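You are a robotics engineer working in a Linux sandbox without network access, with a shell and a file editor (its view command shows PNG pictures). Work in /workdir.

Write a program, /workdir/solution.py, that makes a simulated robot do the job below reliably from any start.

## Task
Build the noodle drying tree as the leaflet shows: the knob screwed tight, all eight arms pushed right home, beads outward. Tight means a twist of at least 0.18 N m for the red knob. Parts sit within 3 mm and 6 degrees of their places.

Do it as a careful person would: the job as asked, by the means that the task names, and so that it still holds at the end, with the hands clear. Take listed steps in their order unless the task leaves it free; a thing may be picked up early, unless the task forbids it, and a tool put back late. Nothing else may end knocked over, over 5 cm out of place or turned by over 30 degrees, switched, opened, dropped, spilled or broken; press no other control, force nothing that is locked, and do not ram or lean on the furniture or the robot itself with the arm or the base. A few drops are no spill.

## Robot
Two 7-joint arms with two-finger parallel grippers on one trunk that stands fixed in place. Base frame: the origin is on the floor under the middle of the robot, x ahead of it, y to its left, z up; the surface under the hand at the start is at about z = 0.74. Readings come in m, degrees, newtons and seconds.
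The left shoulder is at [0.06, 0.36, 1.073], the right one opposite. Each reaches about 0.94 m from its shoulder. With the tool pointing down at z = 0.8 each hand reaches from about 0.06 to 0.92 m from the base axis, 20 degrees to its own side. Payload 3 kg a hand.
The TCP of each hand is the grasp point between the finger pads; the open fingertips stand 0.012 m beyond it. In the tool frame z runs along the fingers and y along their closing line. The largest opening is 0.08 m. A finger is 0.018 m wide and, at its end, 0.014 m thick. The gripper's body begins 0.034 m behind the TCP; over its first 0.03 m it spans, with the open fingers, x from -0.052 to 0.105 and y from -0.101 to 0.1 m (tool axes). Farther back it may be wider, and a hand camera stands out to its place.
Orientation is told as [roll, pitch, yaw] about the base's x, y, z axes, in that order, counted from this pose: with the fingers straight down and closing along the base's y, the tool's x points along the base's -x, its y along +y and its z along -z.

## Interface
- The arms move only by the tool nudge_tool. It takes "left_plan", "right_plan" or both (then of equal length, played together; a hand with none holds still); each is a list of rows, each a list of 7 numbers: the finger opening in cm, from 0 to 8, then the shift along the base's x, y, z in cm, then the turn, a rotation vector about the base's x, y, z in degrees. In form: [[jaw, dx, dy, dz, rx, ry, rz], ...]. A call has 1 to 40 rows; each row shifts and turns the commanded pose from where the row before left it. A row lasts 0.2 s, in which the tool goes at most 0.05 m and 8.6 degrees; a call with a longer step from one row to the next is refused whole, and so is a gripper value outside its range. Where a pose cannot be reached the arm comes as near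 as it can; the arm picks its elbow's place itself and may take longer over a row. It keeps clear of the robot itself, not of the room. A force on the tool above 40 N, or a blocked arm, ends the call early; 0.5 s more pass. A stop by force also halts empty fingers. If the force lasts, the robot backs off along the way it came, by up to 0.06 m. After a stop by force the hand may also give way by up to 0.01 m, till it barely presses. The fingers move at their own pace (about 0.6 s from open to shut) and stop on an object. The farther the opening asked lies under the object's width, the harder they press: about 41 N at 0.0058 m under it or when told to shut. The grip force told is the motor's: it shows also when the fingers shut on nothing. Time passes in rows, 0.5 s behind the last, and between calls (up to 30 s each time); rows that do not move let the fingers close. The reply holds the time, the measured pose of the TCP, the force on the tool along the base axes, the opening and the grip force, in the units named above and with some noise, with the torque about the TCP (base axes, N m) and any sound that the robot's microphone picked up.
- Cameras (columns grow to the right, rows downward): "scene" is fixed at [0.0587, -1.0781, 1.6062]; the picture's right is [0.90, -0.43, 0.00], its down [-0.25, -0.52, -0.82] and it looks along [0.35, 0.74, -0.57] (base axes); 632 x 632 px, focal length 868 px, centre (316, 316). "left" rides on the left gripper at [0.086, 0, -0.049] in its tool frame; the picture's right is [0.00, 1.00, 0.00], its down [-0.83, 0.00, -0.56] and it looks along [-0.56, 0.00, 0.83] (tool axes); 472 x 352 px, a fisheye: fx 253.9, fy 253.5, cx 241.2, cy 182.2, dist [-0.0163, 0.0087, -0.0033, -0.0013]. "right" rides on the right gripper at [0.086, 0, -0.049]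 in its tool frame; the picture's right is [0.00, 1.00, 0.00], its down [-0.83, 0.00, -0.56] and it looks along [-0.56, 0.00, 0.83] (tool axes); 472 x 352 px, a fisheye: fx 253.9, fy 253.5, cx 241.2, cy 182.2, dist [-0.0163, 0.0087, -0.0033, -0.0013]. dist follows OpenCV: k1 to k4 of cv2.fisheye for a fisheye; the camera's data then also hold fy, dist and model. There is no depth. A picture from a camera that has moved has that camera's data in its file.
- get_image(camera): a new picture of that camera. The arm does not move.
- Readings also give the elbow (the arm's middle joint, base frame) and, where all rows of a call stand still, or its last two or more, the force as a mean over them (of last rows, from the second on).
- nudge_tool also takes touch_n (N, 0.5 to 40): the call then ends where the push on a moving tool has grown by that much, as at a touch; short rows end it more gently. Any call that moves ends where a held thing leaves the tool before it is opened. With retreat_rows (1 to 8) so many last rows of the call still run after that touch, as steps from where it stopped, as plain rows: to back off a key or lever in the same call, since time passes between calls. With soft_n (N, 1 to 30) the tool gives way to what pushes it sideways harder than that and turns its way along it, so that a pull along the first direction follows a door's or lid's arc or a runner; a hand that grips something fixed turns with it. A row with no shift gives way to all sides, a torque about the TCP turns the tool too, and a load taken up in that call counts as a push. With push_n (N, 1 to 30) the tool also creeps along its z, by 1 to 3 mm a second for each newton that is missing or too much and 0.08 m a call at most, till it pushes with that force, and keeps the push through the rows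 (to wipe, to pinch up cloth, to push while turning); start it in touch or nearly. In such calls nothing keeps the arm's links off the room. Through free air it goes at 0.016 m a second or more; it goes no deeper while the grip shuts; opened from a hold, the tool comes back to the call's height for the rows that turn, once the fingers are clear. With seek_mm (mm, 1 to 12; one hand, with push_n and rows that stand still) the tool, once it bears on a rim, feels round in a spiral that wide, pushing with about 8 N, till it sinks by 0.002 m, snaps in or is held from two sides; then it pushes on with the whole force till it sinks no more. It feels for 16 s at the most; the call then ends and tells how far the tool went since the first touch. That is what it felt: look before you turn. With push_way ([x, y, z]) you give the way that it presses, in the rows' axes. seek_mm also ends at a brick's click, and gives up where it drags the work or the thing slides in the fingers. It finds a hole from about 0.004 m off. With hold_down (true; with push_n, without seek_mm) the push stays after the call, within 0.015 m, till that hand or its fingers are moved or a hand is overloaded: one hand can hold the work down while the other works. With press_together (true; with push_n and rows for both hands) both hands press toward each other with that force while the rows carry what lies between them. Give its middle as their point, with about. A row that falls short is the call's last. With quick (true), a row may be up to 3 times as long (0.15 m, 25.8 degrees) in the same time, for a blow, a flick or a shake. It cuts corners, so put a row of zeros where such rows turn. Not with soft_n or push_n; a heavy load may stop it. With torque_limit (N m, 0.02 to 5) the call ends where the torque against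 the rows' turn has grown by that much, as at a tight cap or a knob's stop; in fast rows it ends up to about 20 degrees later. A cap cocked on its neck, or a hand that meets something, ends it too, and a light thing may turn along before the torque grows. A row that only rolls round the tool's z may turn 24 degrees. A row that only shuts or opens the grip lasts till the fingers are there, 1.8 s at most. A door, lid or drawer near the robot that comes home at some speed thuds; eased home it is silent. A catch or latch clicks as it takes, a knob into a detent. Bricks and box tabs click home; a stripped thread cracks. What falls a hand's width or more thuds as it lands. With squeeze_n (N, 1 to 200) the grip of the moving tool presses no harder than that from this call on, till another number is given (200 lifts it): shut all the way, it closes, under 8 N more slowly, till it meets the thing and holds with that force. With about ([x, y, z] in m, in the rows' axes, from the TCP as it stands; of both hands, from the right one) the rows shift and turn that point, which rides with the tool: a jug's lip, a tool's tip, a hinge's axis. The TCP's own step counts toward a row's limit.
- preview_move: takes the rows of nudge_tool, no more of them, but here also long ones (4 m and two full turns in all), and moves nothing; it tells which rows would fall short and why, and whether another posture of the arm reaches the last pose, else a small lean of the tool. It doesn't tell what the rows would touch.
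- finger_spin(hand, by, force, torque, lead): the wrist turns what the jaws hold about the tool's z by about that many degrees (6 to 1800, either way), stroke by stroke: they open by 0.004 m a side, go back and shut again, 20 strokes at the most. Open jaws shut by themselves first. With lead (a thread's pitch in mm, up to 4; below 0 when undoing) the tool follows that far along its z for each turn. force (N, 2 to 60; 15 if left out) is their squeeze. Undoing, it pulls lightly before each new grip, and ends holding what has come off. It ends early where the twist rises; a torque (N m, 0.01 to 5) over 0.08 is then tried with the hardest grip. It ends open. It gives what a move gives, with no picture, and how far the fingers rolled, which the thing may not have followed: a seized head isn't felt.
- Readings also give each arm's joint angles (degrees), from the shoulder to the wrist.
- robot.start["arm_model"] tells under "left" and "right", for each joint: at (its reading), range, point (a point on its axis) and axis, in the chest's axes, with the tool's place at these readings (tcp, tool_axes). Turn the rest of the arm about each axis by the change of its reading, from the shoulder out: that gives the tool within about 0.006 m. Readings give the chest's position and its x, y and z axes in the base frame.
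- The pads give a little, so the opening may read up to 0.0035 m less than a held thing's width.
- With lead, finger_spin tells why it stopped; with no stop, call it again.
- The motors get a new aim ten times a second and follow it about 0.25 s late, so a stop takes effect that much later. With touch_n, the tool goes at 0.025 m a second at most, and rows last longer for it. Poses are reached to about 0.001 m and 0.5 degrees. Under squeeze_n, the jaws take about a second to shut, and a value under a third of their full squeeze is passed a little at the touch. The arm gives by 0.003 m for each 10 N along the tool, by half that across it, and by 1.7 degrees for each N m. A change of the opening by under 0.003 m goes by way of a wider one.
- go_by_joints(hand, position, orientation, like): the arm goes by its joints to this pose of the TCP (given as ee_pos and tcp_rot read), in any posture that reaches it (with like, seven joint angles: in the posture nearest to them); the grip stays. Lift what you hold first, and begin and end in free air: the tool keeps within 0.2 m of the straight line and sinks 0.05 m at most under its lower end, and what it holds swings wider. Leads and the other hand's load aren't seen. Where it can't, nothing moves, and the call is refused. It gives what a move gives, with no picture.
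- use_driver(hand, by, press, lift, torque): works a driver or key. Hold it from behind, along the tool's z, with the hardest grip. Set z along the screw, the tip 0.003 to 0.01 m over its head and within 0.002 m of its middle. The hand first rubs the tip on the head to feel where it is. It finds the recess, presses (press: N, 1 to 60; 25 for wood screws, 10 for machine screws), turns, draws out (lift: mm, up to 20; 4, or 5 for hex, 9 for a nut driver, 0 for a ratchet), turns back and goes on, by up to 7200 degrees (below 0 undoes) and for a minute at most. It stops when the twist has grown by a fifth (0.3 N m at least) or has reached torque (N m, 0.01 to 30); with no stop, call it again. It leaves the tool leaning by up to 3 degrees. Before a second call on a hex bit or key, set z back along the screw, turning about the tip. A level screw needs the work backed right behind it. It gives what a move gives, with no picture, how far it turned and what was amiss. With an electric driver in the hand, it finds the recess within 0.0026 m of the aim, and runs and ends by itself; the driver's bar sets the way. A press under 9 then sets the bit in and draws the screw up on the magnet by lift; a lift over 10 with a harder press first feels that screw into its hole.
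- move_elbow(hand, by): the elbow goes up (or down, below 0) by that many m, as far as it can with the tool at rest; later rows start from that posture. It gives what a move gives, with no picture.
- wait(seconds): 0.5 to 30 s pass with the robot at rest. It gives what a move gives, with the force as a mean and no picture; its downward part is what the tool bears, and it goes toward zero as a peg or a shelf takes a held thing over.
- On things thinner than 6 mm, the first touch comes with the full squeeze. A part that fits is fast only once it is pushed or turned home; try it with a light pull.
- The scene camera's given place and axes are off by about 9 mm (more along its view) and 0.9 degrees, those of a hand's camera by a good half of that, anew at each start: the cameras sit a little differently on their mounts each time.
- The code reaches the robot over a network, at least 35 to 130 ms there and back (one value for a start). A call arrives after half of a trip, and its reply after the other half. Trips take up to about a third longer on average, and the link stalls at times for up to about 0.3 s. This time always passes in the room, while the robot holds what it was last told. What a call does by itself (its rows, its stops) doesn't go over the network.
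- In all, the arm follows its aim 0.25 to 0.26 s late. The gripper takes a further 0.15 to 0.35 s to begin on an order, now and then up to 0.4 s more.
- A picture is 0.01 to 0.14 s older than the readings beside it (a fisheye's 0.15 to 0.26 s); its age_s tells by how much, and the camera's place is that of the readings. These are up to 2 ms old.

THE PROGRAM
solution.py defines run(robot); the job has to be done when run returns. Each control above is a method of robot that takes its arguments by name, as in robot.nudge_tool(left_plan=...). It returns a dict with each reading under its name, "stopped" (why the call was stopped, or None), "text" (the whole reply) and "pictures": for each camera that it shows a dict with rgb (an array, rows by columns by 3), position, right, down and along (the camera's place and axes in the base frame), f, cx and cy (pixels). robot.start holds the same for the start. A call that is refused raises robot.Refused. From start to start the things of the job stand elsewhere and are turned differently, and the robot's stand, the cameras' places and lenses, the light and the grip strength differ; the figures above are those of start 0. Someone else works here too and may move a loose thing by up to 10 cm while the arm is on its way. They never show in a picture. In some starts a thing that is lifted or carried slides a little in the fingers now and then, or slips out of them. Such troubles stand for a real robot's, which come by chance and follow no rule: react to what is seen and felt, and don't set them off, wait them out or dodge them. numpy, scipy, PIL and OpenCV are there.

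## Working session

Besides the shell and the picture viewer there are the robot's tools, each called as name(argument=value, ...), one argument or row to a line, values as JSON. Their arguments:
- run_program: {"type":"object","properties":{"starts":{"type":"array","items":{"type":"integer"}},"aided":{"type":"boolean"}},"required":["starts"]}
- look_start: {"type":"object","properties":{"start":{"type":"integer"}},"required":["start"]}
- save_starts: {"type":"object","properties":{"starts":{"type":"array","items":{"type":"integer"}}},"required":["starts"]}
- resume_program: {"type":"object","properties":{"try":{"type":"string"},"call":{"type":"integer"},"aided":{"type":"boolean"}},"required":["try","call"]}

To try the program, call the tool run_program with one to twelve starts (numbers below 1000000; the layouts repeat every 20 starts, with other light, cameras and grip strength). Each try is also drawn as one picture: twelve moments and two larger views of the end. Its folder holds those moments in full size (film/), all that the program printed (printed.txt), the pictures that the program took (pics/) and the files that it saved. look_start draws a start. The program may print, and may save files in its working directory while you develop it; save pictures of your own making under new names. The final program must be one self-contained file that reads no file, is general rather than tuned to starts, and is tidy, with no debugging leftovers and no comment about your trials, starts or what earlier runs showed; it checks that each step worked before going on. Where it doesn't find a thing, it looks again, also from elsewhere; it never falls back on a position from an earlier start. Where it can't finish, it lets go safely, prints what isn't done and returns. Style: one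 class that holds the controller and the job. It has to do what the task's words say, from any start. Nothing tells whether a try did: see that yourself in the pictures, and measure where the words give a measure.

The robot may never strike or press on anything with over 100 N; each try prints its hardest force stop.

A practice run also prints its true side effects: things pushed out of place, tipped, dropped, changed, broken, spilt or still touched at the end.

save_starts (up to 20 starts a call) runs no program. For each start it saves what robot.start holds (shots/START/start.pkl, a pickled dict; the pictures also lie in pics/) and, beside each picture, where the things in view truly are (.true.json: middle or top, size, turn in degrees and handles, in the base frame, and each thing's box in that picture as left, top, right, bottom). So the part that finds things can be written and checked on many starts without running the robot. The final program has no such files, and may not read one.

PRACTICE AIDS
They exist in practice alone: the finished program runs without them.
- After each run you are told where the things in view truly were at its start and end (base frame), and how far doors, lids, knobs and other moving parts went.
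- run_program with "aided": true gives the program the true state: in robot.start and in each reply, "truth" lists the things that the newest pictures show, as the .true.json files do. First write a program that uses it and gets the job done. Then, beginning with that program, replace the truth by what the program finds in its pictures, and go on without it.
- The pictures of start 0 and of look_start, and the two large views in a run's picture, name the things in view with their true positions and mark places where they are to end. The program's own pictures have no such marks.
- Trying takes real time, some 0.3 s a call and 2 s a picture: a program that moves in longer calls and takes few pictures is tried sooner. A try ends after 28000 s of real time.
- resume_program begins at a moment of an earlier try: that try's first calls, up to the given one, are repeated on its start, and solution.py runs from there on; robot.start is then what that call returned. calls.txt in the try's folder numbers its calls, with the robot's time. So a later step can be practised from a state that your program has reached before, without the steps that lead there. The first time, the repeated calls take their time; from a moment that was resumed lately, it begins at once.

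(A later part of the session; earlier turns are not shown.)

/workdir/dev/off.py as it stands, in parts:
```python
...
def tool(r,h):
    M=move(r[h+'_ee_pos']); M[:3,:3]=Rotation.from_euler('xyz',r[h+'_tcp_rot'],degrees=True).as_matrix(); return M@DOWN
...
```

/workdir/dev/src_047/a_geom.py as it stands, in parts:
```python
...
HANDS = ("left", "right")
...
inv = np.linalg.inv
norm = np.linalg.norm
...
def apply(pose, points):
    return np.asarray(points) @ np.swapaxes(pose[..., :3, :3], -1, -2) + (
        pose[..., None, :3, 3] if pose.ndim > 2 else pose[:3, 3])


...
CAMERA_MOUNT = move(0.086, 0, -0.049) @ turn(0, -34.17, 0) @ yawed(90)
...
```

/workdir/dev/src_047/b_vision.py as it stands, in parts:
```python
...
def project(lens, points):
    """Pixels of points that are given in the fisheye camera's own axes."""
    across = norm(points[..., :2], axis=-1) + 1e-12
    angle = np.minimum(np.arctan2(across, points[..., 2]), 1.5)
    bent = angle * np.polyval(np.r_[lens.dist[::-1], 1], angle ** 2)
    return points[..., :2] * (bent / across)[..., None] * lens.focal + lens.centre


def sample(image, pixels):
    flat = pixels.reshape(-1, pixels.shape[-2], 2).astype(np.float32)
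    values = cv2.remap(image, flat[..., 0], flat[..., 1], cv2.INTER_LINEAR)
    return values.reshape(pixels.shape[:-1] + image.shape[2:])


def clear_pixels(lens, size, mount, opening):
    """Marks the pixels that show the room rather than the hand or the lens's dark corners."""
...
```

run_program(
  starts=[100,101,102,103,104,105,106,107,108,109],
)

```text
start 100: the program ran to its end; ended at 1158 s after 596 calls; force stops 0; side effects: none; picture: runs/049_start100/film.png
truly, at the start (base frame, m): marble foot middle [0.531, -0.043, 0.767], turned 174.0 degrees; square post middle [0.568, 0.242, 0.752], turned 84.0 degrees; green hub middle [0.52, -0.394, 0.759], turned 91.0 degrees; drying arm middle [0.359, 0.17, 0.763], turned -111.0 degrees; drying arm middle [0.344, 0.133, 0.763], turned -111.0 degrees; drying arm middle [0.331, 0.097, 0.763], turned -111.0 degrees; drying arm middle [0.317, 0.062, 0.763], turned -111.0 degrees; drying arm middle [0.32, -0.229, 0.763], turned -64.0 degrees; drying arm middle [0.338, -0.265, 0.763], turned -64.0 degrees; drying arm middle [0.354, -0.299, 0.763], turned -64.0 degrees; drying arm middle [0.37, -0.331, 0.763], turned -64.0 degrees; red knob middle [0.644, -0.41, 0.757], turned -47.0 degrees; notched rest middle [0.343, 0.114, 0.751], turned -111.0 degrees; notched rest middle [0.351, -0.278, 0.751], turned -64.0 degrees; semolina box middle [0.865, -0.58, 0.82], turned -102.0 degrees; leaflet middle [0.827, -0.114, 0.873], turned -91.0 degrees
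truly, at the end (base frame, m): marble foot middle [0.531, -0.043, 0.767], turned 174.0 degrees; square post middle [0.531, -0.043, 0.88], turned -96.0 degrees; green hub middle [0.531, -0.043, 0.969], turned 84.0 degrees; drying arm middle [0.584, -0.107, 0.961], turned -140.0 degrees; drying arm middle [0.614, -0.051, 0.961], turned -96.0 degrees; drying arm middle [0.523, -0.126, 0.961], turned 174.0 degrees; drying arm middle [0.448, -0.034, 0.961], turned 84.0 degrees; drying arm middle [0.596, 0.009, 0.961], turned -51.0 degrees; drying arm middle [0.539, 0.04, 0.961], turned -6.0 degrees; drying arm middle [0.467, -0.095, 0.961], turned 128.0 degrees; drying arm middle [0.478, 0.021, 0.961], turned 40.0 degrees; red knob middle [0.531, -0.043, 1.005], turned -69.0 degrees; notched rest middle [0.351, -0.277, 0.751], turned -64.0 degrees
The drying tree is built.

start 101: the program ran to its end; ended at 1051 s after 570 calls; force stops 0; side effects: none; picture: runs/049_start101/film.png
truly, at the start (base frame, m): marble foot middle [0.467, -0.067, 0.767], turned 23.0 degrees; square post middle [0.583, 0.251, 0.752], turned 85.0 degrees; green hub middle [0.641, -0.091, 0.759], turned 17.0 degrees; drying arm middle [0.44, 0.203, 0.763], turned -78.0 degrees; drying arm middle [0.447, 0.164, 0.763], turned -78.0 degrees; drying arm middle [0.455, 0.126, 0.763], turned -78.0 degrees; drying arm middle [0.463, 0.089, 0.763], turned -78.0 degrees; drying arm middle [0.473, -0.256, 0.763], turned -55.0 degrees; drying arm middle [0.496, -0.288, 0.763], turned -55.0 degrees; drying arm middle [0.518, -0.319, 0.763], turned -55.0 degrees; drying arm middle [0.539, -0.348, 0.763], turned -55.0 degrees; red knob middle [0.489, -0.471, 0.757],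 turned -94.0 degrees; notched rest middle [0.457, 0.147, 0.751], turned -78.0 degrees; notched rest middle [0.511, -0.299, 0.751], turned -55.0 degrees; leaflet middle [0.843, 0.0, 0.873], turned -95.0 degrees
truly, at the end (base frame, m): marble foot middle [0.467, -0.067, 0.767], turned 23.0 degrees; square post middle [0.467, -0.068, 0.88], turned -157.0 degrees; green hub middle [0.467, -0.068, 0.969], turned 113.0 degrees; drying arm middle [0.436, -0.145, 0.961], turned 158.0 degrees; drying arm middle [0.391, -0.036, 0.961], turned 67.0 degrees; drying arm middle [0.39, -0.099, 0.961], turned 112.0 degrees; drying arm middle [0.499, 0.009, 0.961], turned -23.0 degrees; drying arm middle [0.435, 0.009, 0.961], turned 23.0 degrees; drying arm middle [0.544, -0.035, 0.961], turned -67.0 degrees; drying arm middle [0.544, -0.1, 0.961], turned -113.0 degrees; drying arm middle [0.499, -0.145, 0.961], turned -157.0 degrees; red knob middle [0.467, -0.068, 1.005], turned -87.0 degrees
Setback: the hub slipped out of the fingers
The drying tree is built.

start 102: the program ran to its end; ended at 998 s after 524 calls; force stops 0; side effects: none; picture: runs/049_start102/film.png
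truly, at the start (base frame, m): marble foot middle [0.514, 0.073, 0.767], turned -4.0 degrees; square post middle [0.627, 0.388, 0.752], turned 84.0 degrees; green hub middle [0.632, -0.207, 0.759], turned 48.0 degrees; drying arm middle [0.484, 0.392, 0.763], turned -117.0 degrees; drying arm middle [0.466, 0.356, 0.763], turned -117.0 degrees; drying arm middle [0.448, 0.323, 0.763], turned -117.0 degrees; drying arm middle [0.431, 0.289, 0.763], turned -117.0 degrees; drying arm middle [0.425, -0.216, 0.763], turned -108.0 degrees; drying arm middle [0.413, -0.254, 0.763], turned -108.0 degrees; drying arm middle [0.401, -0.29, 0.763], turned -108.0 degrees; drying arm middle [0.39, -0.324, 0.763], turned -108.0 degrees; red knob middle [0.535, -0.339, 0.757], turned -117.0 degrees; notched rest middle [0.463, 0.337, 0.751], turned -117.0 degrees; notched rest middle [0.413, -0.273, 0.751], turned -108.0 degrees; leaflet middle [0.849, 0.185, 0.873], turned -109.0 degrees
truly, at the end (base frame, m): marble foot middle [0.514, 0.073, 0.767], turned -4.0 degrees; square post middle [0.514, 0.073, 0.88], turned -94.0 degrees; green hub middle [0.514, 0.073, 0.969], turned 86.0 degrees; drying arm middle [0.597, 0.068, 0.961], turned -93.0 degrees; drying arm middle [0.452, 0.018, 0.961], turned 131.0 degrees; drying arm middle [0.509, -0.01, 0.961], turned 176.0 degrees; drying arm middle [0.518, 0.156, 0.961], turned -3.0 degrees; drying arm middle [0.576, 0.128, 0.961], turned -48.0 degrees; drying arm middle [0.459, 0.136, 0.961], turned 41.0 degrees; drying arm middle [0.569, 0.011, 0.961], turned -139.0 degrees; drying arm middle [0.431, 0.079, 0.961], turned 86.0 degrees; red knob middle [0.514, 0.073, 1.005], turned -137.0 degrees; notched rest middle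 [0.462, 0.337, 0.751], turned -117.0 degrees
The drying tree is built.

start 103: the program ran to its end; ended at 1047 s after 552 calls; force stops 0; side effects: none; picture: runs/049_start103/film.png
truly, at the start (base frame, m): marble foot middle [0.577, 0.08, 0.767], turned -28.0 degrees; square post middle [0.568, 0.317, 0.752], turned 58.0 degrees; green hub middle [0.35, 0.123, 0.759], turned -80.0 degrees; drying arm middle [0.348, 0.35, 0.763], turned -103.0 degrees; drying arm middle [0.339, 0.311, 0.763], turned -103.0 degrees; drying arm middle [0.33, 0.274, 0.763], turned -103.0 degrees; drying arm middle [0.321, 0.237, 0.763], turned -103.0 degrees; drying arm middle [0.37, -0.13, 0.763], turned -84.0 degrees; drying arm middle [0.374, -0.17, 0.763], turned -84.0 degrees; drying arm middle [0.378, -0.208, 0.763], turned -84.0 degrees; drying arm middle [0.382, -0.244, 0.763], turned -84.0 degrees; red knob middle [0.506, -0.275, 0.757], turned 76.0 degrees; notched rest middle [0.341, 0.292, 0.751], turned -103.0 degrees; notched rest middle [0.382, -0.187, 0.751], turned -84.0 degrees; leaflet middle [0.862, 0.084, 0.873], turned -90.0 degrees
truly, at the end (base frame, m): marble foot middle [0.577, 0.08, 0.767], turned -28.0 degrees; square post middle [0.576, 0.08, 0.88], turned -118.0 degrees; green hub middle [0.576, 0.08, 0.969], turned -118.0 degrees; drying arm middle [0.553, 0.16, 0.961], turned 17.0 degrees; drying arm middle [0.649, 0.04, 0.961], turned -121.0 degrees; drying arm middle [0.503, 0.12, 0.961], turned 61.0 degrees; drying arm middle [0.6, 0.0, 0.961], turned -164.0 degrees; drying arm middle [0.656, 0.104, 0.961], turned -73.0 degrees; drying arm middle [0.616, 0.154, 0.961], turned -29.0 degrees; drying arm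 middle [0.497, 0.057, 0.961], turned 106.0 degrees; drying arm middle [0.537, 0.007, 0.961], turned 152.0 degrees; red knob middle [0.576, 0.08, 1.005], turned 30.0 degrees; notched rest middle [0.34, 0.29, 0.751], turned -103.0 degrees
The drying tree is built.

start 104: the program ran to its end; ended at 1179 s after 625 calls; force stops 0; side effects: none; picture: runs/049_start104/film.png
truly, at the start (base frame, m): marble foot middle [0.325, -0.162, 0.767], turned -165.0 degrees; square post middle [0.658, 0.083, 0.752], turned 59.0 degrees; green hub middle [0.542, -0.271, 0.759], turned 109.0 degrees; drying arm middle [0.339, 0.225, 0.763], turned -79.0 degrees; drying arm middle [0.347, 0.186, 0.763], turned -79.0 degrees; drying arm middle [0.354, 0.148, 0.763], turned -79.0 degrees; drying arm middle [0.362, 0.111, 0.763], turned -79.0 degrees; drying arm middle [0.338, -0.342, 0.763], turned -108.0 degrees; drying arm middle [0.326, -0.38, 0.763], turned -108.0 degrees; drying arm middle [0.315, -0.416, 0.763], turned -108.0 degrees; drying arm middle [0.304, -0.451, 0.763], turned -108.0 degrees; red knob middle [0.295, -0.53, 0.757], turned -179.0 degrees; leaflet middle [0.772, -0.281, 0.873], turned -99.0 degrees; mixing basin middle [0.835, 0.33, 0.783], turned -90.0 degrees; notched rest middle [0.326, -0.399, 0.751], turned -108.0 degrees
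truly, at the end (base frame, m): marble foot middle [0.325, -0.161, 0.767], turned -165.0 degrees; square post middle [0.326, -0.162, 0.88], turned -165.0 degrees; green hub middle [0.326, -0.161, 0.969], turned 105.0 degrees; drying arm middle [0.398, -0.203, 0.961], turned -120.0 degrees; drying arm middle [0.245, -0.184, 0.961], turned 102.0 degrees; drying arm middle [0.284, -0.234, 0.961], turned 151.0 degrees; drying arm middle [0.367, -0.089, 0.961], turned -30.0 degrees; drying arm middle [0.406, -0.139, 0.961], turned -75.0 degrees; drying arm middle [0.303, -0.081, 0.961], turned 15.0 degrees; drying arm middle [0.253, -0.12, 0.961], turned 59.0 degrees; drying arm middle [0.347, -0.242, 0.961], turned -165.0 degrees; red knob middle [0.326, -0.162, 1.005], turned 179.0 degrees; notched rest middle [0.325, -0.403, 0.751], turned -108.0 degrees
Setback: the fingers did not close on the hub
The drying tree is built.

start 105: the program ran to its end; ended at 1108 s after 568 calls; force stops 0; side effects: none; picture: runs/049_start105/film.png
truly, at the start (base frame, m): marble foot middle [0.384, -0.083, 0.767], turned 102.0 degrees; square post middle [0.508, 0.333, 0.752], turned 65.0 degrees; green hub middle [0.587, -0.235, 0.759], turned 137.0 degrees; drying arm middle [0.343, 0.348, 0.763], turned -105.0 degrees; drying arm middle [0.333, 0.309, 0.763], turned -105.0 degrees; drying arm middle [0.323, 0.272, 0.763], turned -105.0 degrees; drying arm middle [0.314, 0.236, 0.763], turned -105.0 degrees; drying arm middle [0.314, -0.23, 0.763], turned -93.0 degrees; drying arm middle [0.312, -0.27, 0.763], turned -93.0 degrees; drying arm middle [0.31, -0.308, 0.763], turned -93.0 degrees; drying arm middle [0.308, -0.344, 0.763], turned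 -93.0 degrees; red knob middle [0.533, -0.396, 0.757], turned -149.0 degrees; notched rest middle [0.334, 0.29, 0.751], turned -105.0 degrees; leaflet middle [0.694, 0.084, 0.873], turned -92.0 degrees; notched rest middle [0.317, -0.288, 0.751], turned -93.0 degrees
truly, at the end (base frame, m): marble foot middle [0.384, -0.083, 0.767], turned 102.0 degrees; square post middle [0.384, -0.083, 0.88], turned 102.0 degrees; green hub middle [0.384, -0.083, 0.969], turned 102.0 degrees; drying arm middle [0.302, -0.1, 0.961], turned 101.0 degrees; drying arm middle [0.401, -0.165, 0.961], turned -167.0 degrees; drying arm middle [0.453, -0.129, 0.961], turned -124.0 degrees; drying arm middle [0.367, -0.002, 0.961], turned 12.0 degrees; drying arm middle [0.338, -0.153, 0.961], turned 148.0 degrees; drying arm middle [0.465, -0.066, 0.961], turned -79.0 degrees; drying arm middle [0.43, -0.014, 0.961], turned -34.0 degrees; drying arm middle [0.314, -0.038, 0.961], turned 57.0 degrees; red knob middle [0.384, -0.083, 1.005], turned -157.0 degrees; notched rest middle [0.333, 0.287, 0.751], turned -105.0 degrees
The drying tree is built.

start 106: the program ran to its end; ended at 1329 s after 697 calls; force stops 0; side effects: none; picture: runs/049_start106/film.png
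truly, at the start (base frame, m): marble foot middle [0.74, 0.014, 0.767], turned 51.0 degrees; square post middle [0.81, 0.292, 0.752], turned 58.0 degrees; green hub middle [0.524, -0.003, 0.759], turned 135.0 degrees; drying arm middle [0.637, 0.357, 0.763], turned -108.0 degrees; drying arm middle [0.624, 0.319, 0.763], turned -108.0 degrees; drying arm middle [0.613, 0.283, 0.763], turned -108.0 degrees; drying arm middle [0.601, 0.247, 0.763], turned -108.0 degrees; drying arm middle [0.512, -0.214, 0.763], turned -82.0 degrees; drying arm middle [0.517, -0.254, 0.763], turned -82.0 degrees; drying arm middle [0.523, -0.291, 0.763], turned -82.0 degrees; drying arm middle [0.528, -0.327, 0.763], turned -82.0 degrees; red knob middle [0.6, -0.404, 0.757], turned 51.0 degrees; notched rest middle [0.526, -0.271, 0.751], turned -82.0 degrees; notched rest middle [0.625, 0.3, 0.751], turned -108.0 degrees; leaflet middle [0.998, -0.096, 0.873], turned -88.0 degrees
truly, at the end (base frame, m): marble foot middle [0.74, 0.014, 0.767], turned 51.0 degrees; square post middle [0.74, 0.014, 0.88], turned 51.0 degrees; green hub middle [0.74, 0.015, 0.969], turned 141.0 degrees; drying arm middle [0.688, -0.05, 0.961], turned 141.0 degrees; drying arm middle [0.658, 0.006, 0.961], turned 96.0 degrees; drying arm middle [0.793, 0.079, 0.961], turned -39.0 degrees; drying arm middle [0.731, 0.097, 0.961], turned 6.0 degrees; drying arm middle [0.805, -0.038, 0.961], turned -130.0 degrees; drying arm middle [0.823, 0.023, 0.961], turned -84.0 degrees; drying arm middle [0.75, -0.068, 0.961], turned -174.0 degrees; drying arm middle [0.675, 0.067, 0.961], turned 51.0 degrees; red knob middle [0.74, 0.014, 1.005], turned -14.0 degrees
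The drying tree is built.

start 107: the program ran to its end; ended at 1817 s after 1681 calls; force stops 0; side effects: none; picture: runs/049_start107/film.png
truly, at the start (base frame, m): marble foot middle [0.497, -0.107, 0.767], turned 158.0 degrees; square post middle [0.703, 0.23, 0.752], turned 113.0 degrees; green hub middle [0.683, -0.117, 0.759], turned 47.0 degrees; drying arm middle [0.477, 0.165, 0.763], turned -57.0 degrees; drying arm middle [0.498, 0.132, 0.763], turned -57.0 degrees; drying arm middle [0.519, 0.1, 0.763], turned -57.0 degrees; drying arm middle [0.539, 0.068, 0.763], turned -57.0 degrees; drying arm middle [0.628, -0.302, 0.763], turned -102.0 degrees; drying arm middle [0.619, -0.341, 0.763], turned -102.0 degrees; drying arm middle [0.611, -0.378, 0.763], turned -102.0 degrees; drying arm middle [0.603, -0.414, 0.763], turned -102.0 degrees; red knob middle [0.554, -0.486, 0.757], turned -57.0 degrees; notched rest middle [0.513, 0.12, 0.751], turned -57.0 degrees; notched rest middle [0.621, -0.36, 0.751], turned -102.0 degrees
truly, at the end (base frame, m): marble foot middle [0.497, -0.107, 0.767], turned 158.0 degrees; square post middle [0.703, 0.23, 0.752], turned 113.0 degrees; green hub middle [0.683, -0.117, 0.759], turned 47.0 degrees; drying arm middle [0.477, 0.165, 0.763], turned -57.0 degrees; drying arm middle [0.498, 0.132, 0.763], turned -57.0 degrees; drying arm middle [0.519, 0.1, 0.763], turned -57.0 degrees; drying arm middle [0.539, 0.068, 0.763], turned -57.0 degrees; drying arm middle [0.628, -0.302, 0.763], turned -102.0 degrees; drying arm middle [0.619, -0.341, 0.763], turned -102.0 degrees; drying arm middle [0.611, -0.378, 0.763], turned -102.0 degrees; drying arm middle [0.603, -0.414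, 0.763], turned -102.0 degrees; red knob middle [0.554, -0.486, 0.757], turned -57.0 degrees
Setback: the foot is not to be seen
Setback: the foot is not to be seen
Setback: the foot is not to be seen
Setback: the foot is not to be seen
Setback: the foot is not to be seen
Setback: the foot is not to be seen
Setback: the foot is not to be seen
Setback: the foot is not to be seen
Setback: the foot is not to be seen
Setback: the foot is not to be seen
Setback: the foot is not to be seen
Setback: the foot is not to be seen
Setback: the foot is not to be seen
Setback: the foot is not to be seen
Setback: the foot is not to be seen
Setback: the foot is not to be seen
Setback: the foot is not to be seen
Setback: the foot is not to be seen
Setback: the foot is not to be seen
Setback: the foot is not to be seen
Setback: the foot is not to be seen
Setback: the foot is not to be seen
Setback: the foot is not to be seen
Setback: the foot is not to be seen
Not done: the post is not on; the hub is not on; the knob is not on; the knob is not tight; 8 of the arms are not in; the tree is not checked

start 108: the program ran to its end; ended at 959 s after 508 calls; force stops 0; side effects: none; picture: runs/049_start108/film.png
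truly, at the start (base frame, m): marble foot middle [0.415, -0.014, 0.767], turned 40.0 degrees; square post middle [0.491, 0.309, 0.752], turned 89.0 degrees; green hub middle [0.676, -0.325, 0.759], turned 40.0 degrees; drying arm middle [0.378, 0.291, 0.763], turned -114.0 degrees; drying arm middle [0.361, 0.254, 0.763], turned -114.0 degrees; drying arm middle [0.346, 0.22, 0.763], turned -114.0 degrees; drying arm middle [0.331, 0.185, 0.763], turned -114.0 degrees; drying arm middle [0.414, -0.199, 0.763], turned -56.0 degrees; drying arm middle [0.436, -0.232, 0.763], turned -56.0 degrees; drying arm middle [0.458, -0.264, 0.763], turned -56.0 degrees; drying arm middle [0.478, -0.294, 0.763], turned -56.0 degrees; red knob middle [0.337, -0.446, 0.757], turned -139.0 degrees; leaflet middle [0.721, 0.103, 0.873], turned -92.0 degrees; notched rest middle [0.451, -0.244, 0.751], turned -56.0 degrees; notched rest middle [0.36, 0.235, 0.751], turned -114.0 degrees; mixing basin middle [0.835, 0.48, 0.783], turned -90.0 degrees
truly, at the end (base frame, m): marble foot middle [0.415, -0.014, 0.767], turned 40.0 degrees; square post middle [0.415, -0.014, 0.88], turned -140.0 degrees; green hub middle [0.416, -0.014, 0.969], turned 40.0 degrees; drying arm middle [0.408, -0.096, 0.961], turned 175.0 degrees; drying arm middle [0.423, 0.069, 0.961], turned -5.0 degrees; drying arm middle [0.333, -0.006, 0.961], turned 84.0 degrees; drying arm middle [0.479, 0.041, 0.961], turned -50.0 degrees; drying arm middle [0.362, 0.05, 0.961], turned 40.0 degrees; drying arm middle [0.469, -0.077, 0.961], turned -140.0 degrees; drying arm middle [0.352, -0.067, 0.961], turned 129.0 degrees; drying arm middle [0.498, -0.021, 0.961], turned -94.0 degrees; red knob middle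 [0.415, -0.014, 1.005], turned -119.0 degrees
The drying tree is built.

start 109: the program ran to its end; ended at 1103 s after 571 calls; force stops 0; side effects: none; picture: runs/049_start109/film.png
truly, at the start (base frame, m): marble foot middle [0.58, 0.023, 0.767], turned 120.0 degrees; square post middle [0.648, 0.275, 0.752], turned 77.0 degrees; green hub middle [0.603, -0.257, 0.759], turned 60.0 degrees; drying arm middle [0.418, 0.335, 0.763], turned -82.0 degrees; drying arm middle [0.424, 0.296, 0.763], turned -82.0 degrees; drying arm middle [0.43, 0.258, 0.763], turned -82.0 degrees; drying arm middle [0.435, 0.22, 0.763], turned -82.0 degrees; drying arm middle [0.368, -0.157, 0.763], turned -71.0 degrees; drying arm middle [0.381, -0.194, 0.763], turned -71.0 degrees; drying arm middle [0.394, -0.23, 0.763], turned -71.0 degrees; drying arm middle [0.406, -0.264, 0.763], turned -71.0 degrees; red knob middle [0.579, -0.431, 0.757], turned 50.0 degrees; notched rest middle [0.393, -0.209, 0.751], turned -71.0 degrees; leaflet middle [0.821, -0.027, 0.873], turned -93.0 degrees; notched rest middle [0.433, 0.278, 0.751], turned -82.0 degrees; mixing basin middle [0.885, 0.48, 0.783], turned -90.0 degrees
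truly, at the end (base frame, m): marble foot middle [0.58, 0.023, 0.767], turned 120.0 degrees; square post middle [0.58, 0.023, 0.88], turned 30.0 degrees; green hub middle [0.58, 0.023, 0.969], turned 29.0 degrees; drying arm middle [0.507, -0.018, 0.961], turned 120.0 degrees; drying arm middle [0.602, 0.103, 0.961], turned -16.0 degrees; drying arm middle [0.558, -0.057, 0.961], turned 164.0 degrees; drying arm middle [0.538, 0.095, 0.961], turned 29.0 degrees; drying arm middle [0.5, 0.046, 0.961], turned 74.0 degrees; drying arm middle [0.66, 0.0, 0.961], turned -107.0 degrees; drying arm middle [0.652, 0.064, 0.961], turned -61.0 degrees; drying arm middle [0.621, -0.049, 0.961], turned -150.0 degrees; red knob middle [0.58, 0.023, 1.005], turned 63.0 degrees
The drying tree is built.
```

```bash
cd /workdir; ls runs/049_start107/pics | head -30; cat dev/show.py; python3 - <<'E'
import sys; sys.path.insert(0,'/workdir/dev')
import glob,cv2,numpy as np
fs=sorted(f for f in glob.glob('/workdir/runs/049_start107/pics/*.png') if 'scene' not in f)
fs=sorted(fs,key=lambda f:int(f.split('/')[-1].split('_')[0]))[:9]
print(fs)
ims=[cv2.imread(f) for f in fs]
cv2.imwrite('/workdir/dev/a.png',np.vstack([np.hstack(ims[i:i+3]) for i in (0,3,6)]))
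E
```

```text
000_left.json
000_left.png
000_right.json
000_right.png
000_scene.json
000_scene.png
007_left.json
007_left.png
011_left.json
011_left.png
018_right.json
018_right.png
023_right.json
023_right.png
030_left.json
030_left.png
035_left.json
035_left.png
041_left.json
041_left.png
049_right.json
049_right.png
054_right.json
054_right.png
059_right.json
059_right.png
066_left.json
066_left.png
070_left.json
070_left.png
import sys, pickle, numpy as np, cv2
from PIL import Image
def sheet(ims,out,cols=2,scale=2):
    ims=[cv2.resize(i,None,fx=scale,fy=scale,interpolation=cv2.INTER_CUBIC) if scale!=1 else i for i in ims]
    H=max(i.shape[0] for i in ims);W=max(i.shape[1] for i in ims)
    rows=(len(ims)+cols-1)//cols
    S=np.zeros((rows*H,cols*W,3),np.uint8)
    for k,i in enumerate(ims):
        S[k//cols*H:k//cols*H+i.shape[0],k%cols*W:k%cols*W+i.shape[1]]=i
    Image.fromarray(S).save(out)
if __name__=='__main__':
    L=pickle.load(open(sys.argv[1]+'/log.pkl','rb'))
    tags=sys.argv[4:]
    ims=[]
    for t in tags:
        for k,l in enumerate(L):
            if l['tag']==t or str(k)==t:
                im=l['pic']['rgb'].copy()
                if t.startswith('leaf'): im=np.ascontiguousarray(im[::-1,::-1])
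                cv2.putText(im,f"{k} {l['tag']}",(4,14),0,0.45,(255,255,0),1)
                ims.append(im)
    sheet(ims,'dev/a.png',int(sys.argv[2]),float(sys.argv[3]))
['/workdir/runs/049_start107/pics/000_left.png', '/workdir/runs/049_start107/pics/000_right.png', '/workdir/runs/049_start107/pics/007_left.png', '/workdir/runs/049_start107/pics/011_left.png', '/workdir/runs/049_start107/pics/018_right.png', '/workdir/runs/049_start107/pics/023_right.png', '/workdir/runs/049_start107/pics/030_left.png', '/workdir/runs/049_start107/pics/035_left.png', '/workdir/runs/049_start107/pics/041_left.png']
```

View /workdir/dev/a.png

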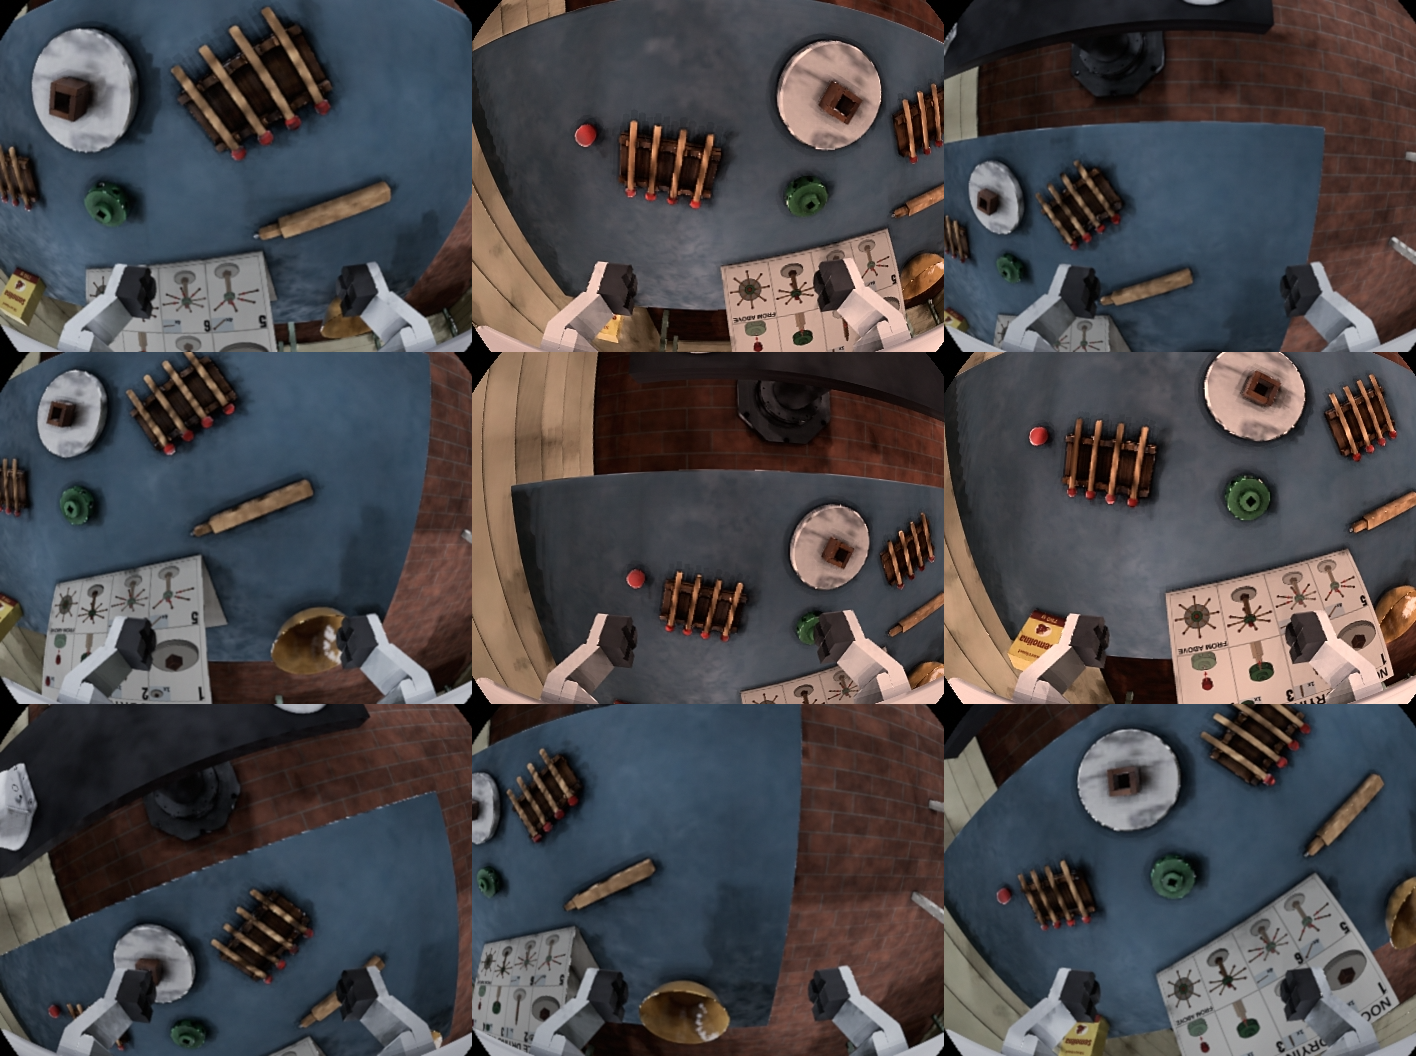

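```bash
cd /workdir; ls shots | tr '\n' ' '; python3 - <<'E'
import glob,cv2,numpy as np
fs=sorted(f for f in glob.glob('/workdir/runs/049_start107/pics/*.png') if 'scene' not in f)
fs=sorted(fs,key=lambda f:int(f.split('/')[-1].split('_')[0]))[:12]
for f in fs:
    rgb=cv2.imread(f)[...,::-1].astype(float)
    t=(rgb[...,2]>1.2*rgb[...,0])&(rgb[...,2]>1.08*rgb[...,1])&(rgb.sum(2)>100)
    print(f[-13:],round(t.mean(),3),np.median(rgb[t],0) if t.any() else None)
E
```

```text
0 1 10 11 12 13 14 15 16 17 18 19 2 3 4 5 6 7 8 9 /000_left.png 0.565 [59. 77. 95.]
000_right.png 0.009 [59. 65. 72.]
/007_left.png 0.376 [54. 71. 87.]
/011_left.png 0.512 [56. 73. 90.]
018_right.png 0.006 [59. 64. 71.]
023_right.png 0.008 [71. 78. 87.]
/030_left.png 0.397 [49. 65. 80.]
/035_left.png 0.441 [52. 69. 85.]
/041_left.png 0.482 [52. 68. 84.]
049_right.png 0.006 [63. 69. 77.]
054_right.png 0.006 [56. 62. 69.]
059_right.png 0.012 [67. 74. 82.]
```

save_starts(
  starts=[1000,1001,1002,1003,1004,1005,1006,1007,1008,1009,1010,1011,1012,1013,1014,1015,1016,1017,1018,1019],
)

```text
shots/1000: start.pkl, pics/000_scene.true.json, pics/000_right.true.json, pics/000_left.true.json
shots/1001: start.pkl, pics/000_scene.true.json, pics/000_right.true.json, pics/000_left.true.json
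shots/1002: start.pkl, pics/000_scene.true.json, pics/000_right.true.json, pics/000_left.true.json
shots/1003: start.pkl, pics/000_scene.true.json, pics/000_right.true.json, pics/000_left.true.json
shots/1004: start.pkl, pics/000_scene.true.json, pics/000_right.true.json, pics/000_left.true.json
shots/1005: start.pkl, pics/000_scene.true.json, pics/000_right.true.json, pics/000_left.true.json
shots/1006: start.pkl, pics/000_scene.true.json, pics/000_right.true.json, pics/000_left.true.json
shots/1007: start.pkl, pics/000_scene.true.json, pics/000_right.true.json, pics/000_left.true.json
shots/1008: start.pkl, pics/000_scene.true.json, pics/000_right.true.json, pics/000_left.true.json
shots/1009: start.pkl, pics/000_scene.true.json, pics/000_right.true.json, pics/000_left.true.json
shots/1010: start.pkl, pics/000_scene.true.json, pics/000_right.true.json, pics/000_left.true.json
shots/1011: start.pkl, pics/000_scene.true.json, pics/000_right.true.json, pics/000_left.true.json
shots/1012: start.pkl, pics/000_scene.true.json, pics/000_right.true.json, pics/000_left.true.json
shots/1013: start.pkl, pics/000_scene.true.json, pics/000_right.true.json, pics/000_left.true.json
shots/1014: start.pkl, pics/000_scene.true.json, pics/000_right.true.json, pics/000_left.true.json
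shots/1015: start.pkl, pics/000_scene.true.json, pics/000_right.true.json, pics/000_left.true.json
shots/1016: start.pkl, pics/000_scene.true.json, pics/000_right.true.json, pics/000_left.true.json
shots/1017: start.pkl, pics/000_scene.true.json, pics/000_right.true.json, pics/000_left.true.json
shots/1018: start.pkl, pics/000_scene.true.json, pics/000_right.true.json, pics/000_left.true.json
shots/1019: start.pkl, pics/000_scene.true.json, pics/000_right.true.json, pics/000_left.true.json
```

save_starts(
  starts=[1020,1021,1022,1023,1024,1025,1026,1027,1028,1029,1030,1031,1032,1033,1034,1035,1036,1037,1038,1039],
)

```text
shots/1020: start.pkl, pics/000_scene.true.json, pics/000_right.true.json, pics/000_left.true.json
shots/1021: start.pkl, pics/000_scene.true.json, pics/000_right.true.json, pics/000_left.true.json
shots/1022: start.pkl, pics/000_scene.true.json, pics/000_right.true.json, pics/000_left.true.json
shots/1023: start.pkl, pics/000_scene.true.json, pics/000_right.true.json, pics/000_left.true.json
shots/1024: start.pkl, pics/000_scene.true.json, pics/000_right.true.json, pics/000_left.true.json
shots/1025: start.pkl, pics/000_scene.true.json, pics/000_right.true.json, pics/000_left.true.json
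shots/1026: start.pkl, pics/000_scene.true.json, pics/000_right.true.json, pics/000_left.true.json
shots/1027: start.pkl, pics/000_scene.true.json, pics/000_right.true.json, pics/000_left.true.json
shots/1028: start.pkl, pics/000_scene.true.json, pics/000_right.true.json, pics/000_left.true.json
shots/1029: start.pkl, pics/000_scene.true.json, pics/000_right.true.json, pics/000_left.true.json
shots/1030: start.pkl, pics/000_scene.true.json, pics/000_right.true.json, pics/000_left.true.json
shots/1031: start.pkl, pics/000_scene.true.json, pics/000_right.true.json, pics/000_left.true.json
shots/1032: start.pkl, pics/000_scene.true.json, pics/000_right.true.json, pics/000_left.true.json
shots/1033: start.pkl, pics/000_scene.true.json, pics/000_right.true.json, pics/000_left.true.json
shots/1034: start.pkl, pics/000_scene.true.json, pics/000_right.true.json, pics/000_left.true.json
shots/1035: start.pkl, pics/000_scene.true.json, pics/000_right.true.json, pics/000_left.true.json
shots/1036: start.pkl, pics/000_scene.true.json, pics/000_right.true.json, pics/000_left.true.json
shots/1037: start.pkl, pics/000_scene.true.json, pics/000_right.true.json, pics/000_left.true.json
shots/1038: start.pkl, pics/000_scene.true.json, pics/000_right.true.json, pics/000_left.true.json
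shots/1039: start.pkl, pics/000_scene.true.json, pics/000_right.true.json, pics/000_left.true.json
```

save_starts(
  starts=[1040,1041,1042,1043,1044,1045,1046,1047,1048,1049,1050,1051,1052,1053,1054,1055,1056,1057,1058,1059],
)

```text
shots/1040: start.pkl, pics/000_scene.true.json, pics/000_right.true.json, pics/000_left.true.json
shots/1041: start.pkl, pics/000_scene.true.json, pics/000_right.true.json, pics/000_left.true.json
shots/1042: start.pkl, pics/000_scene.true.json, pics/000_right.true.json, pics/000_left.true.json
shots/1043: start.pkl, pics/000_scene.true.json, pics/000_right.true.json, pics/000_left.true.json
shots/1044: start.pkl, pics/000_scene.true.json, pics/000_right.true.json, pics/000_left.true.json
shots/1045: start.pkl, pics/000_scene.true.json, pics/000_right.true.json, pics/000_left.true.json
shots/1046: start.pkl, pics/000_scene.true.json, pics/000_right.true.json, pics/000_left.true.json
shots/1047: start.pkl, pics/000_scene.true.json, pics/000_right.true.json, pics/000_left.true.json
shots/1048: start.pkl, pics/000_scene.true.json, pics/000_right.true.json, pics/000_left.true.json
shots/1049: start.pkl, pics/000_scene.true.json, pics/000_right.true.json, pics/000_left.true.json
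shots/1050: start.pkl, pics/000_scene.true.json, pics/000_right.true.json, pics/000_left.true.json
shots/1051: start.pkl, pics/000_scene.true.json, pics/000_right.true.json, pics/000_left.true.json
shots/1052: start.pkl, pics/000_scene.true.json, pics/000_right.true.json, pics/000_left.true.json
shots/1053: start.pkl, pics/000_scene.true.json, pics/000_right.true.json, pics/000_left.true.json
shots/1054: start.pkl, pics/000_scene.true.json, pics/000_right.true.json, pics/000_left.true.json
shots/1055: start.pkl, pics/000_scene.true.json, pics/000_right.true.json, pics/000_left.true.json
shots/1056: start.pkl, pics/000_scene.true.json, pics/000_right.true.json, pics/000_left.true.json
shots/1057: start.pkl, pics/000_scene.true.json, pics/000_right.true.json, pics/000_left.true.json
shots/1058: start.pkl, pics/000_scene.true.json, pics/000_right.true.json, pics/000_left.true.json
shots/1059: start.pkl, pics/000_scene.true.json, pics/000_right.true.json, pics/000_left.true.json
```

save_starts(
  starts=[1060,1061,1062,1063,1064,1065,1066,1067,1068,1069,1070,1071,1072,1073,1074,1075,1076,1077,1078,1079],
)

```text
shots/1060: start.pkl, pics/000_scene.true.json, pics/000_right.true.json, pics/000_left.true.json
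shots/1061: start.pkl, pics/000_scene.true.json, pics/000_right.true.json, pics/000_left.true.json
shots/1062: start.pkl, pics/000_scene.true.json, pics/000_right.true.json, pics/000_left.true.json
shots/1063: start.pkl, pics/000_scene.true.json, pics/000_right.true.json, pics/000_left.true.json
shots/1064: start.pkl, pics/000_scene.true.json, pics/000_right.true.json, pics/000_left.true.json
shots/1065: start.pkl, pics/000_scene.true.json, pics/000_right.true.json, pics/000_left.true.json
shots/1066: start.pkl, pics/000_scene.true.json, pics/000_right.true.json, pics/000_left.true.json
shots/1067: start.pkl, pics/000_scene.true.json, pics/000_right.true.json, pics/000_left.true.json
shots/1068: start.pkl, pics/000_scene.true.json, pics/000_right.true.json, pics/000_left.true.json
shots/1069: start.pkl, pics/000_scene.true.json, pics/000_right.true.json, pics/000_left.true.json
shots/1070: start.pkl, pics/000_scene.true.json, pics/000_right.true.json, pics/000_left.true.json
shots/1071: start.pkl, pics/000_scene.true.json, pics/000_right.true.json, pics/000_left.true.json
shots/1072: start.pkl, pics/000_scene.true.json, pics/000_right.true.json, pics/000_left.true.json
shots/1073: start.pkl, pics/000_scene.true.json, pics/000_right.true.json, pics/000_left.true.json
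shots/1074: start.pkl, pics/000_scene.true.json, pics/000_right.true.json, pics/000_left.true.json
shots/1075: start.pkl, pics/000_scene.true.json, pics/000_right.true.json, pics/000_left.true.json
shots/1076: start.pkl, pics/000_scene.true.json, pics/000_right.true.json, pics/000_left.true.json
shots/1077: start.pkl, pics/000_scene.true.json, pics/000_right.true.json, pics/000_left.true.json
shots/1078: start.pkl, pics/000_scene.true.json, pics/000_right.true.json, pics/000_left.true.json
shots/1079: start.pkl, pics/000_scene.true.json, pics/000_right.true.json, pics/000_left.true.json
```

save_starts(
  starts=[1080,1081,1082,1083,1084,1085,1086,1087,1088,1089,1090,1091,1092,1093,1094,1095,1096,1097,1098,1099],
)

```text
shots/1080: start.pkl, pics/000_scene.true.json, pics/000_right.true.json, pics/000_left.true.json
shots/1081: start.pkl, pics/000_scene.true.json, pics/000_right.true.json, pics/000_left.true.json
shots/1082: start.pkl, pics/000_scene.true.json, pics/000_right.true.json, pics/000_left.true.json
shots/1083: start.pkl, pics/000_scene.true.json, pics/000_right.true.json, pics/000_left.true.json
shots/1084: start.pkl, pics/000_scene.true.json, pics/000_right.true.json, pics/000_left.true.json
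shots/1085: start.pkl, pics/000_scene.true.json, pics/000_right.true.json, pics/000_left.true.json
shots/1086: start.pkl, pics/000_scene.true.json, pics/000_right.true.json, pics/000_left.true.json
shots/1087: start.pkl, pics/000_scene.true.json, pics/000_right.true.json, pics/000_left.true.json
shots/1088: start.pkl, pics/000_scene.true.json, pics/000_right.true.json, pics/000_left.true.json
shots/1089: start.pkl, pics/000_scene.true.json, pics/000_right.true.json, pics/000_left.true.json
shots/1090: start.pkl, pics/000_scene.true.json, pics/000_right.true.json, pics/000_left.true.json
shots/1091: start.pkl, pics/000_scene.true.json, pics/000_right.true.json, pics/000_left.true.json
shots/1092: start.pkl, pics/000_scene.true.json, pics/000_right.true.json, pics/000_left.true.json
shots/1093: start.pkl, pics/000_scene.true.json, pics/000_right.true.json, pics/000_left.true.json
shots/1094: start.pkl, pics/000_scene.true.json, pics/000_right.true.json, pics/000_left.true.json
shots/1095: start.pkl, pics/000_scene.true.json, pics/000_right.true.json, pics/000_left.true.json
shots/1096: start.pkl, pics/000_scene.true.json, pics/000_right.true.json, pics/000_left.true.json
shots/1097: start.pkl, pics/000_scene.true.json, pics/000_right.true.json, pics/000_left.true.json
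shots/1098: start.pkl, pics/000_scene.true.json, pics/000_right.true.json, pics/000_left.true.json
shots/1099: start.pkl, pics/000_scene.true.json, pics/000_right.true.json, pics/000_left.true.json
```

save_starts(
  starts=[1100,1101,1102,1103,1104,1105,1106,1107,1108,1109,1110,1111,1112,1113,1114,1115,1116,1117,1118,1119],
)

```text
shots/1100: start.pkl, pics/000_scene.true.json, pics/000_right.true.json, pics/000_left.true.json
shots/1101: start.pkl, pics/000_scene.true.json, pics/000_right.true.json, pics/000_left.true.json
shots/1102: start.pkl, pics/000_scene.true.json, pics/000_right.true.json, pics/000_left.true.json
shots/1103: start.pkl, pics/000_scene.true.json, pics/000_right.true.json, pics/000_left.true.json
shots/1104: start.pkl, pics/000_scene.true.json, pics/000_right.true.json, pics/000_left.true.json
shots/1105: start.pkl, pics/000_scene.true.json, pics/000_right.true.json, pics/000_left.true.json
shots/1106: start.pkl, pics/000_scene.true.json, pics/000_right.true.json, pics/000_left.true.json
shots/1107: start.pkl, pics/000_scene.true.json, pics/000_right.true.json, pics/000_left.true.json
shots/1108: start.pkl, pics/000_scene.true.json, pics/000_right.true.json, pics/000_left.true.json
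shots/1109: start.pkl, pics/000_scene.true.json, pics/000_right.true.json, pics/000_left.true.json
shots/1110: start.pkl, pics/000_scene.true.json, pics/000_right.true.json, pics/000_left.true.json
shots/1111: start.pkl, pics/000_scene.true.json, pics/000_right.true.json, pics/000_left.true.json
shots/1112: start.pkl, pics/000_scene.true.json, pics/000_right.true.json, pics/000_left.true.json
shots/1113: start.pkl, pics/000_scene.true.json, pics/000_right.true.json, pics/000_left.true.json
shots/1114: start.pkl, pics/000_scene.true.json, pics/000_right.true.json, pics/000_left.true.json
shots/1115: start.pkl, pics/000_scene.true.json, pics/000_right.true.json, pics/000_left.true.json
shots/1116: start.pkl, pics/000_scene.true.json, pics/000_right.true.json, pics/000_left.true.json
shots/1117: start.pkl, pics/000_scene.true.json, pics/000_right.true.json, pics/000_left.true.json
shots/1118: start.pkl, pics/000_scene.true.json, pics/000_right.true.json, pics/000_left.true.json
shots/1119: start.pkl, pics/000_scene.true.json, pics/000_right.true.json, pics/000_left.true.json
```

save_starts(
  starts=[1120,1121,1122,1123,1124,1125,1126,1127,1128,1129,1130,1131,1132,1133,1134,1135,1136,1137,1138,1139],
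)

```text
shots/1120: start.pkl, pics/000_scene.true.json, pics/000_right.true.json, pics/000_left.true.json
shots/1121: start.pkl, pics/000_scene.true.json, pics/000_right.true.json, pics/000_left.true.json
shots/1122: start.pkl, pics/000_scene.true.json, pics/000_right.true.json, pics/000_left.true.json
shots/1123: start.pkl, pics/000_scene.true.json, pics/000_right.true.json, pics/000_left.true.json
shots/1124: start.pkl, pics/000_scene.true.json, pics/000_right.true.json, pics/000_left.true.json
shots/1125: start.pkl, pics/000_scene.true.json, pics/000_right.true.json, pics/000_left.true.json
shots/1126: start.pkl, pics/000_scene.true.json, pics/000_right.true.json, pics/000_left.true.json
shots/1127: start.pkl, pics/000_scene.true.json, pics/000_right.true.json, pics/000_left.true.json
shots/1128: start.pkl, pics/000_scene.true.json, pics/000_right.true.json, pics/000_left.true.json
shots/1129: start.pkl, pics/000_scene.true.json, pics/000_right.true.json, pics/000_left.true.json
shots/1130: start.pkl, pics/000_scene.true.json, pics/000_right.true.json, pics/000_left.true.json
shots/1131: start.pkl, pics/000_scene.true.json, pics/000_right.true.json, pics/000_left.true.json
shots/1132: start.pkl, pics/000_scene.true.json, pics/000_right.true.json, pics/000_left.true.json
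shots/1133: start.pkl, pics/000_scene.true.json, pics/000_right.true.json, pics/000_left.true.json
shots/1134: start.pkl, pics/000_scene.true.json, pics/000_right.true.json, pics/000_left.true.json
shots/1135: start.pkl, pics/000_scene.true.json, pics/000_right.true.json, pics/000_left.true.json
shots/1136: start.pkl, pics/000_scene.true.json, pics/000_right.true.json, pics/000_left.true.json
shots/1137: start.pkl, pics/000_scene.true.json, pics/000_right.true.json, pics/000_left.true.json
shots/1138: start.pkl, pics/000_scene.true.json, pics/000_right.true.json, pics/000_left.true.json
shots/1139: start.pkl, pics/000_scene.true.json, pics/000_right.true.json, pics/000_left.true.json
```

save_starts(
  starts=[1140,1141,1142,1143,1144,1145,1146,1147,1148,1149,1150,1151,1152,1153,1154,1155,1156,1157,1158,1159],
)

```text
shots/1140: start.pkl, pics/000_scene.true.json, pics/000_right.true.json, pics/000_left.true.json
shots/1141: start.pkl, pics/000_scene.true.json, pics/000_right.true.json, pics/000_left.true.json
shots/1142: start.pkl, pics/000_scene.true.json, pics/000_right.true.json, pics/000_left.true.json
shots/1143: start.pkl, pics/000_scene.true.json, pics/000_right.true.json, pics/000_left.true.json
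shots/1144: start.pkl, pics/000_scene.true.json, pics/000_right.true.json, pics/000_left.true.json
shots/1145: start.pkl, pics/000_scene.true.json, pics/000_right.true.json, pics/000_left.true.json
shots/1146: start.pkl, pics/000_scene.true.json, pics/000_right.true.json, pics/000_left.true.json
shots/1147: start.pkl, pics/000_scene.true.json, pics/000_right.true.json, pics/000_left.true.json
shots/1148: start.pkl, pics/000_scene.true.json, pics/000_right.true.json, pics/000_left.true.json
shots/1149: start.pkl, pics/000_scene.true.json, pics/000_right.true.json, pics/000_left.true.json
shots/1150: start.pkl, pics/000_scene.true.json, pics/000_right.true.json, pics/000_left.true.json
shots/1151: start.pkl, pics/000_scene.true.json, pics/000_right.true.json, pics/000_left.true.json
shots/1152: start.pkl, pics/000_scene.true.json, pics/000_right.true.json, pics/000_left.true.json
shots/1153: start.pkl, pics/000_scene.true.json, pics/000_right.true.json, pics/000_left.true.json
shots/1154: start.pkl, pics/000_scene.true.json, pics/000_right.true.json, pics/000_left.true.json
shots/1155: start.pkl, pics/000_scene.true.json, pics/000_right.true.json, pics/000_left.true.json
shots/1156: start.pkl, pics/000_scene.true.json, pics/000_right.true.json, pics/000_left.true.json
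shots/1157: start.pkl, pics/000_scene.true.json, pics/000_right.true.json, pics/000_left.true.json
shots/1158: start.pkl, pics/000_scene.true.json, pics/000_right.true.json, pics/000_left.true.json
shots/1159: start.pkl, pics/000_scene.true.json, pics/000_right.true.json, pics/000_left.true.json
```

```bash
cd /workdir; ls shots | wc -l; cat > dev/casts.py <<'E'
exec(open('/workdir/dev/off.py').read())
rows=[]
for d in sorted(glob.glob('/workdir/shots/*'),key=lambda d:int(d.split('/')[-1])):
    s=pickle.load(open(d+'/start.pkl','rb')); n=int(d.split('/')[-1])
    for h in HANDS:
        p=s['pictures'][h]; rgb=np.asarray(p['rgb'],np.float32)
        lens=SimpleNamespace(focal=np.array([p['f'],p['fy']]),centre=np.array([p['cx'],p['cy']]),dist=np.array(p['dist']))
        cam=tool(s,h)@CAMERA_MOUNT; clear=clear_pixels(lens,rgb.shape[:2],CAMERA_MOUNT,.08)
        g=np.stack([*np.meshgrid(np.arange(.3,.75,.01),np.arange(-.5,.5,.01)),np.full((100,45),.74)],-1)
        px=project(lens,apply(inv(cam),g)); ok=sample(clear,px)>.99; c=sample(rgb,px)[ok]
        m=np.median(c,0); l=np.log(c+4); k=np.c_[l[:,0]-l[:,1],l[:,2]-l[:,1]]; mk=np.median(k,0); share=(norm(k-mk,axis=1)<.07).mean()
        t=(rgb[...,2]>1.2*rgb[...,0])&(rgb[...,2]>1.08*rgb[...,1])&(rgb.sum(2)>100)
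        grey=cv2.cvtColor(rgb,cv2.COLOR_RGB2GRAY); tb=cv2.erode((t*1).astype(np.uint8),np.ones((9,9)))>0
        hp=grey-cv2.GaussianBlur(grey,(0,0),1.2); noise=np.median(abs(hp[tb])) if tb.any() else np.nan
        gx=np.hypot(cv2.Sobel(grey,5,1,0),cv2.Sobel(grey,5,0,1)); sharp=np.percentile(abs(hp),99.5)/np.percentile(gx,99.5)
        rows.append((n,h=='right',*m,m[0]/m[1],m[2]/m[1],share,ok.sum(),t.mean(),noise,sharp,(rgb.max(2)>=254).mean()))
R=np.array(rows,float); pickle.dump(R,open('/workdir/dev/casts.pkl','wb'))
names='n right R G B R/G B/G share count oldmask noise sharp clipped'.split()
for k in range(2,len(names)):
    o=np.argsort(R[:,k]); print(names[k].ljust(8),np.nanpercentile(R[:,k],[0,2,25,50,75,98,100]).round(3).tolist(),'low',[f"{int(R[i,0])}{'lr'[int(R[i,1])]}" for i in o[:3]],'high',[f"{int(R[i,0])}{'lr'[int(R[i,1])]}" for i in o[-3:]])
print((R[:,9]<.15).sum(),len(R))
E
python3 dev/casts.py
```

```text
180
R        [38.736, 45.781, 56.765, 62.037, 71.416, 92.064, 107.078] low ['1154r', '1118l', '1142l'] high ['1127l', '1148l', '1148r']
G        [52.926, 62.094, 74.319, 81.578, 92.476, 115.802, 130.292] low ['1154r', '1142l', '1l'] high ['1060r', '1148r', '1148l']
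B        [68.941, 77.518, 92.251, 101.798, 113.199, 140.812, 160.241] low ['1154r', '1l', '1082l'] high ['1148r', '1060r', '1148l']
R/G      [0.67, 0.709, 0.746, 0.763, 0.784, 0.831, 0.86] low ['1140l', '1125r', '1012l'] high ['1030r', '1155r', '1050r']
B/G      [1.121, 1.142, 1.209, 1.249, 1.276, 1.329, 1.388] low ['1127r', '1127l', '1072l'] high ['1113r', '1118l', '1140l']
share    [0.473, 0.567, 0.694, 0.732, 0.786, 0.879, 0.913] low ['10r', '1005l', '10l'] high ['1072r', '1032l', '1052l']
count    [1558.0, 1644.18, 2144.75, 2580.5, 3041.75, 3768.76, 4401.0] low ['1136r', '1073r', '13r'] high ['1083r', '1074r', '1042r']
oldmask  [0.389, 0.424, 0.507, 0.542, 0.574, 0.637, 0.701] low ['1108l', '1065l', '1028l'] high ['1070r', '1140l', '1027r']
noise    [0.441, 0.45, 0.487, 0.512, 0.547, 0.641, 0.726] low ['1154r', '1142l', '1066r'] high ['1063l', '1127l', '1042r']
sharp    [0.051, 0.054, 0.065, 0.071, 0.079, 0.09, 0.098] low ['1076l', '1115l', '1073r'] high ['1122l', '1048r', '1058r']
clipped  [0.0, 0.0, 0.0, 0.0, 0.0, 0.023, 0.071] low ['0l', '0r', '1l'] high ['1148r', '1089r', '1148l']
0 360
```

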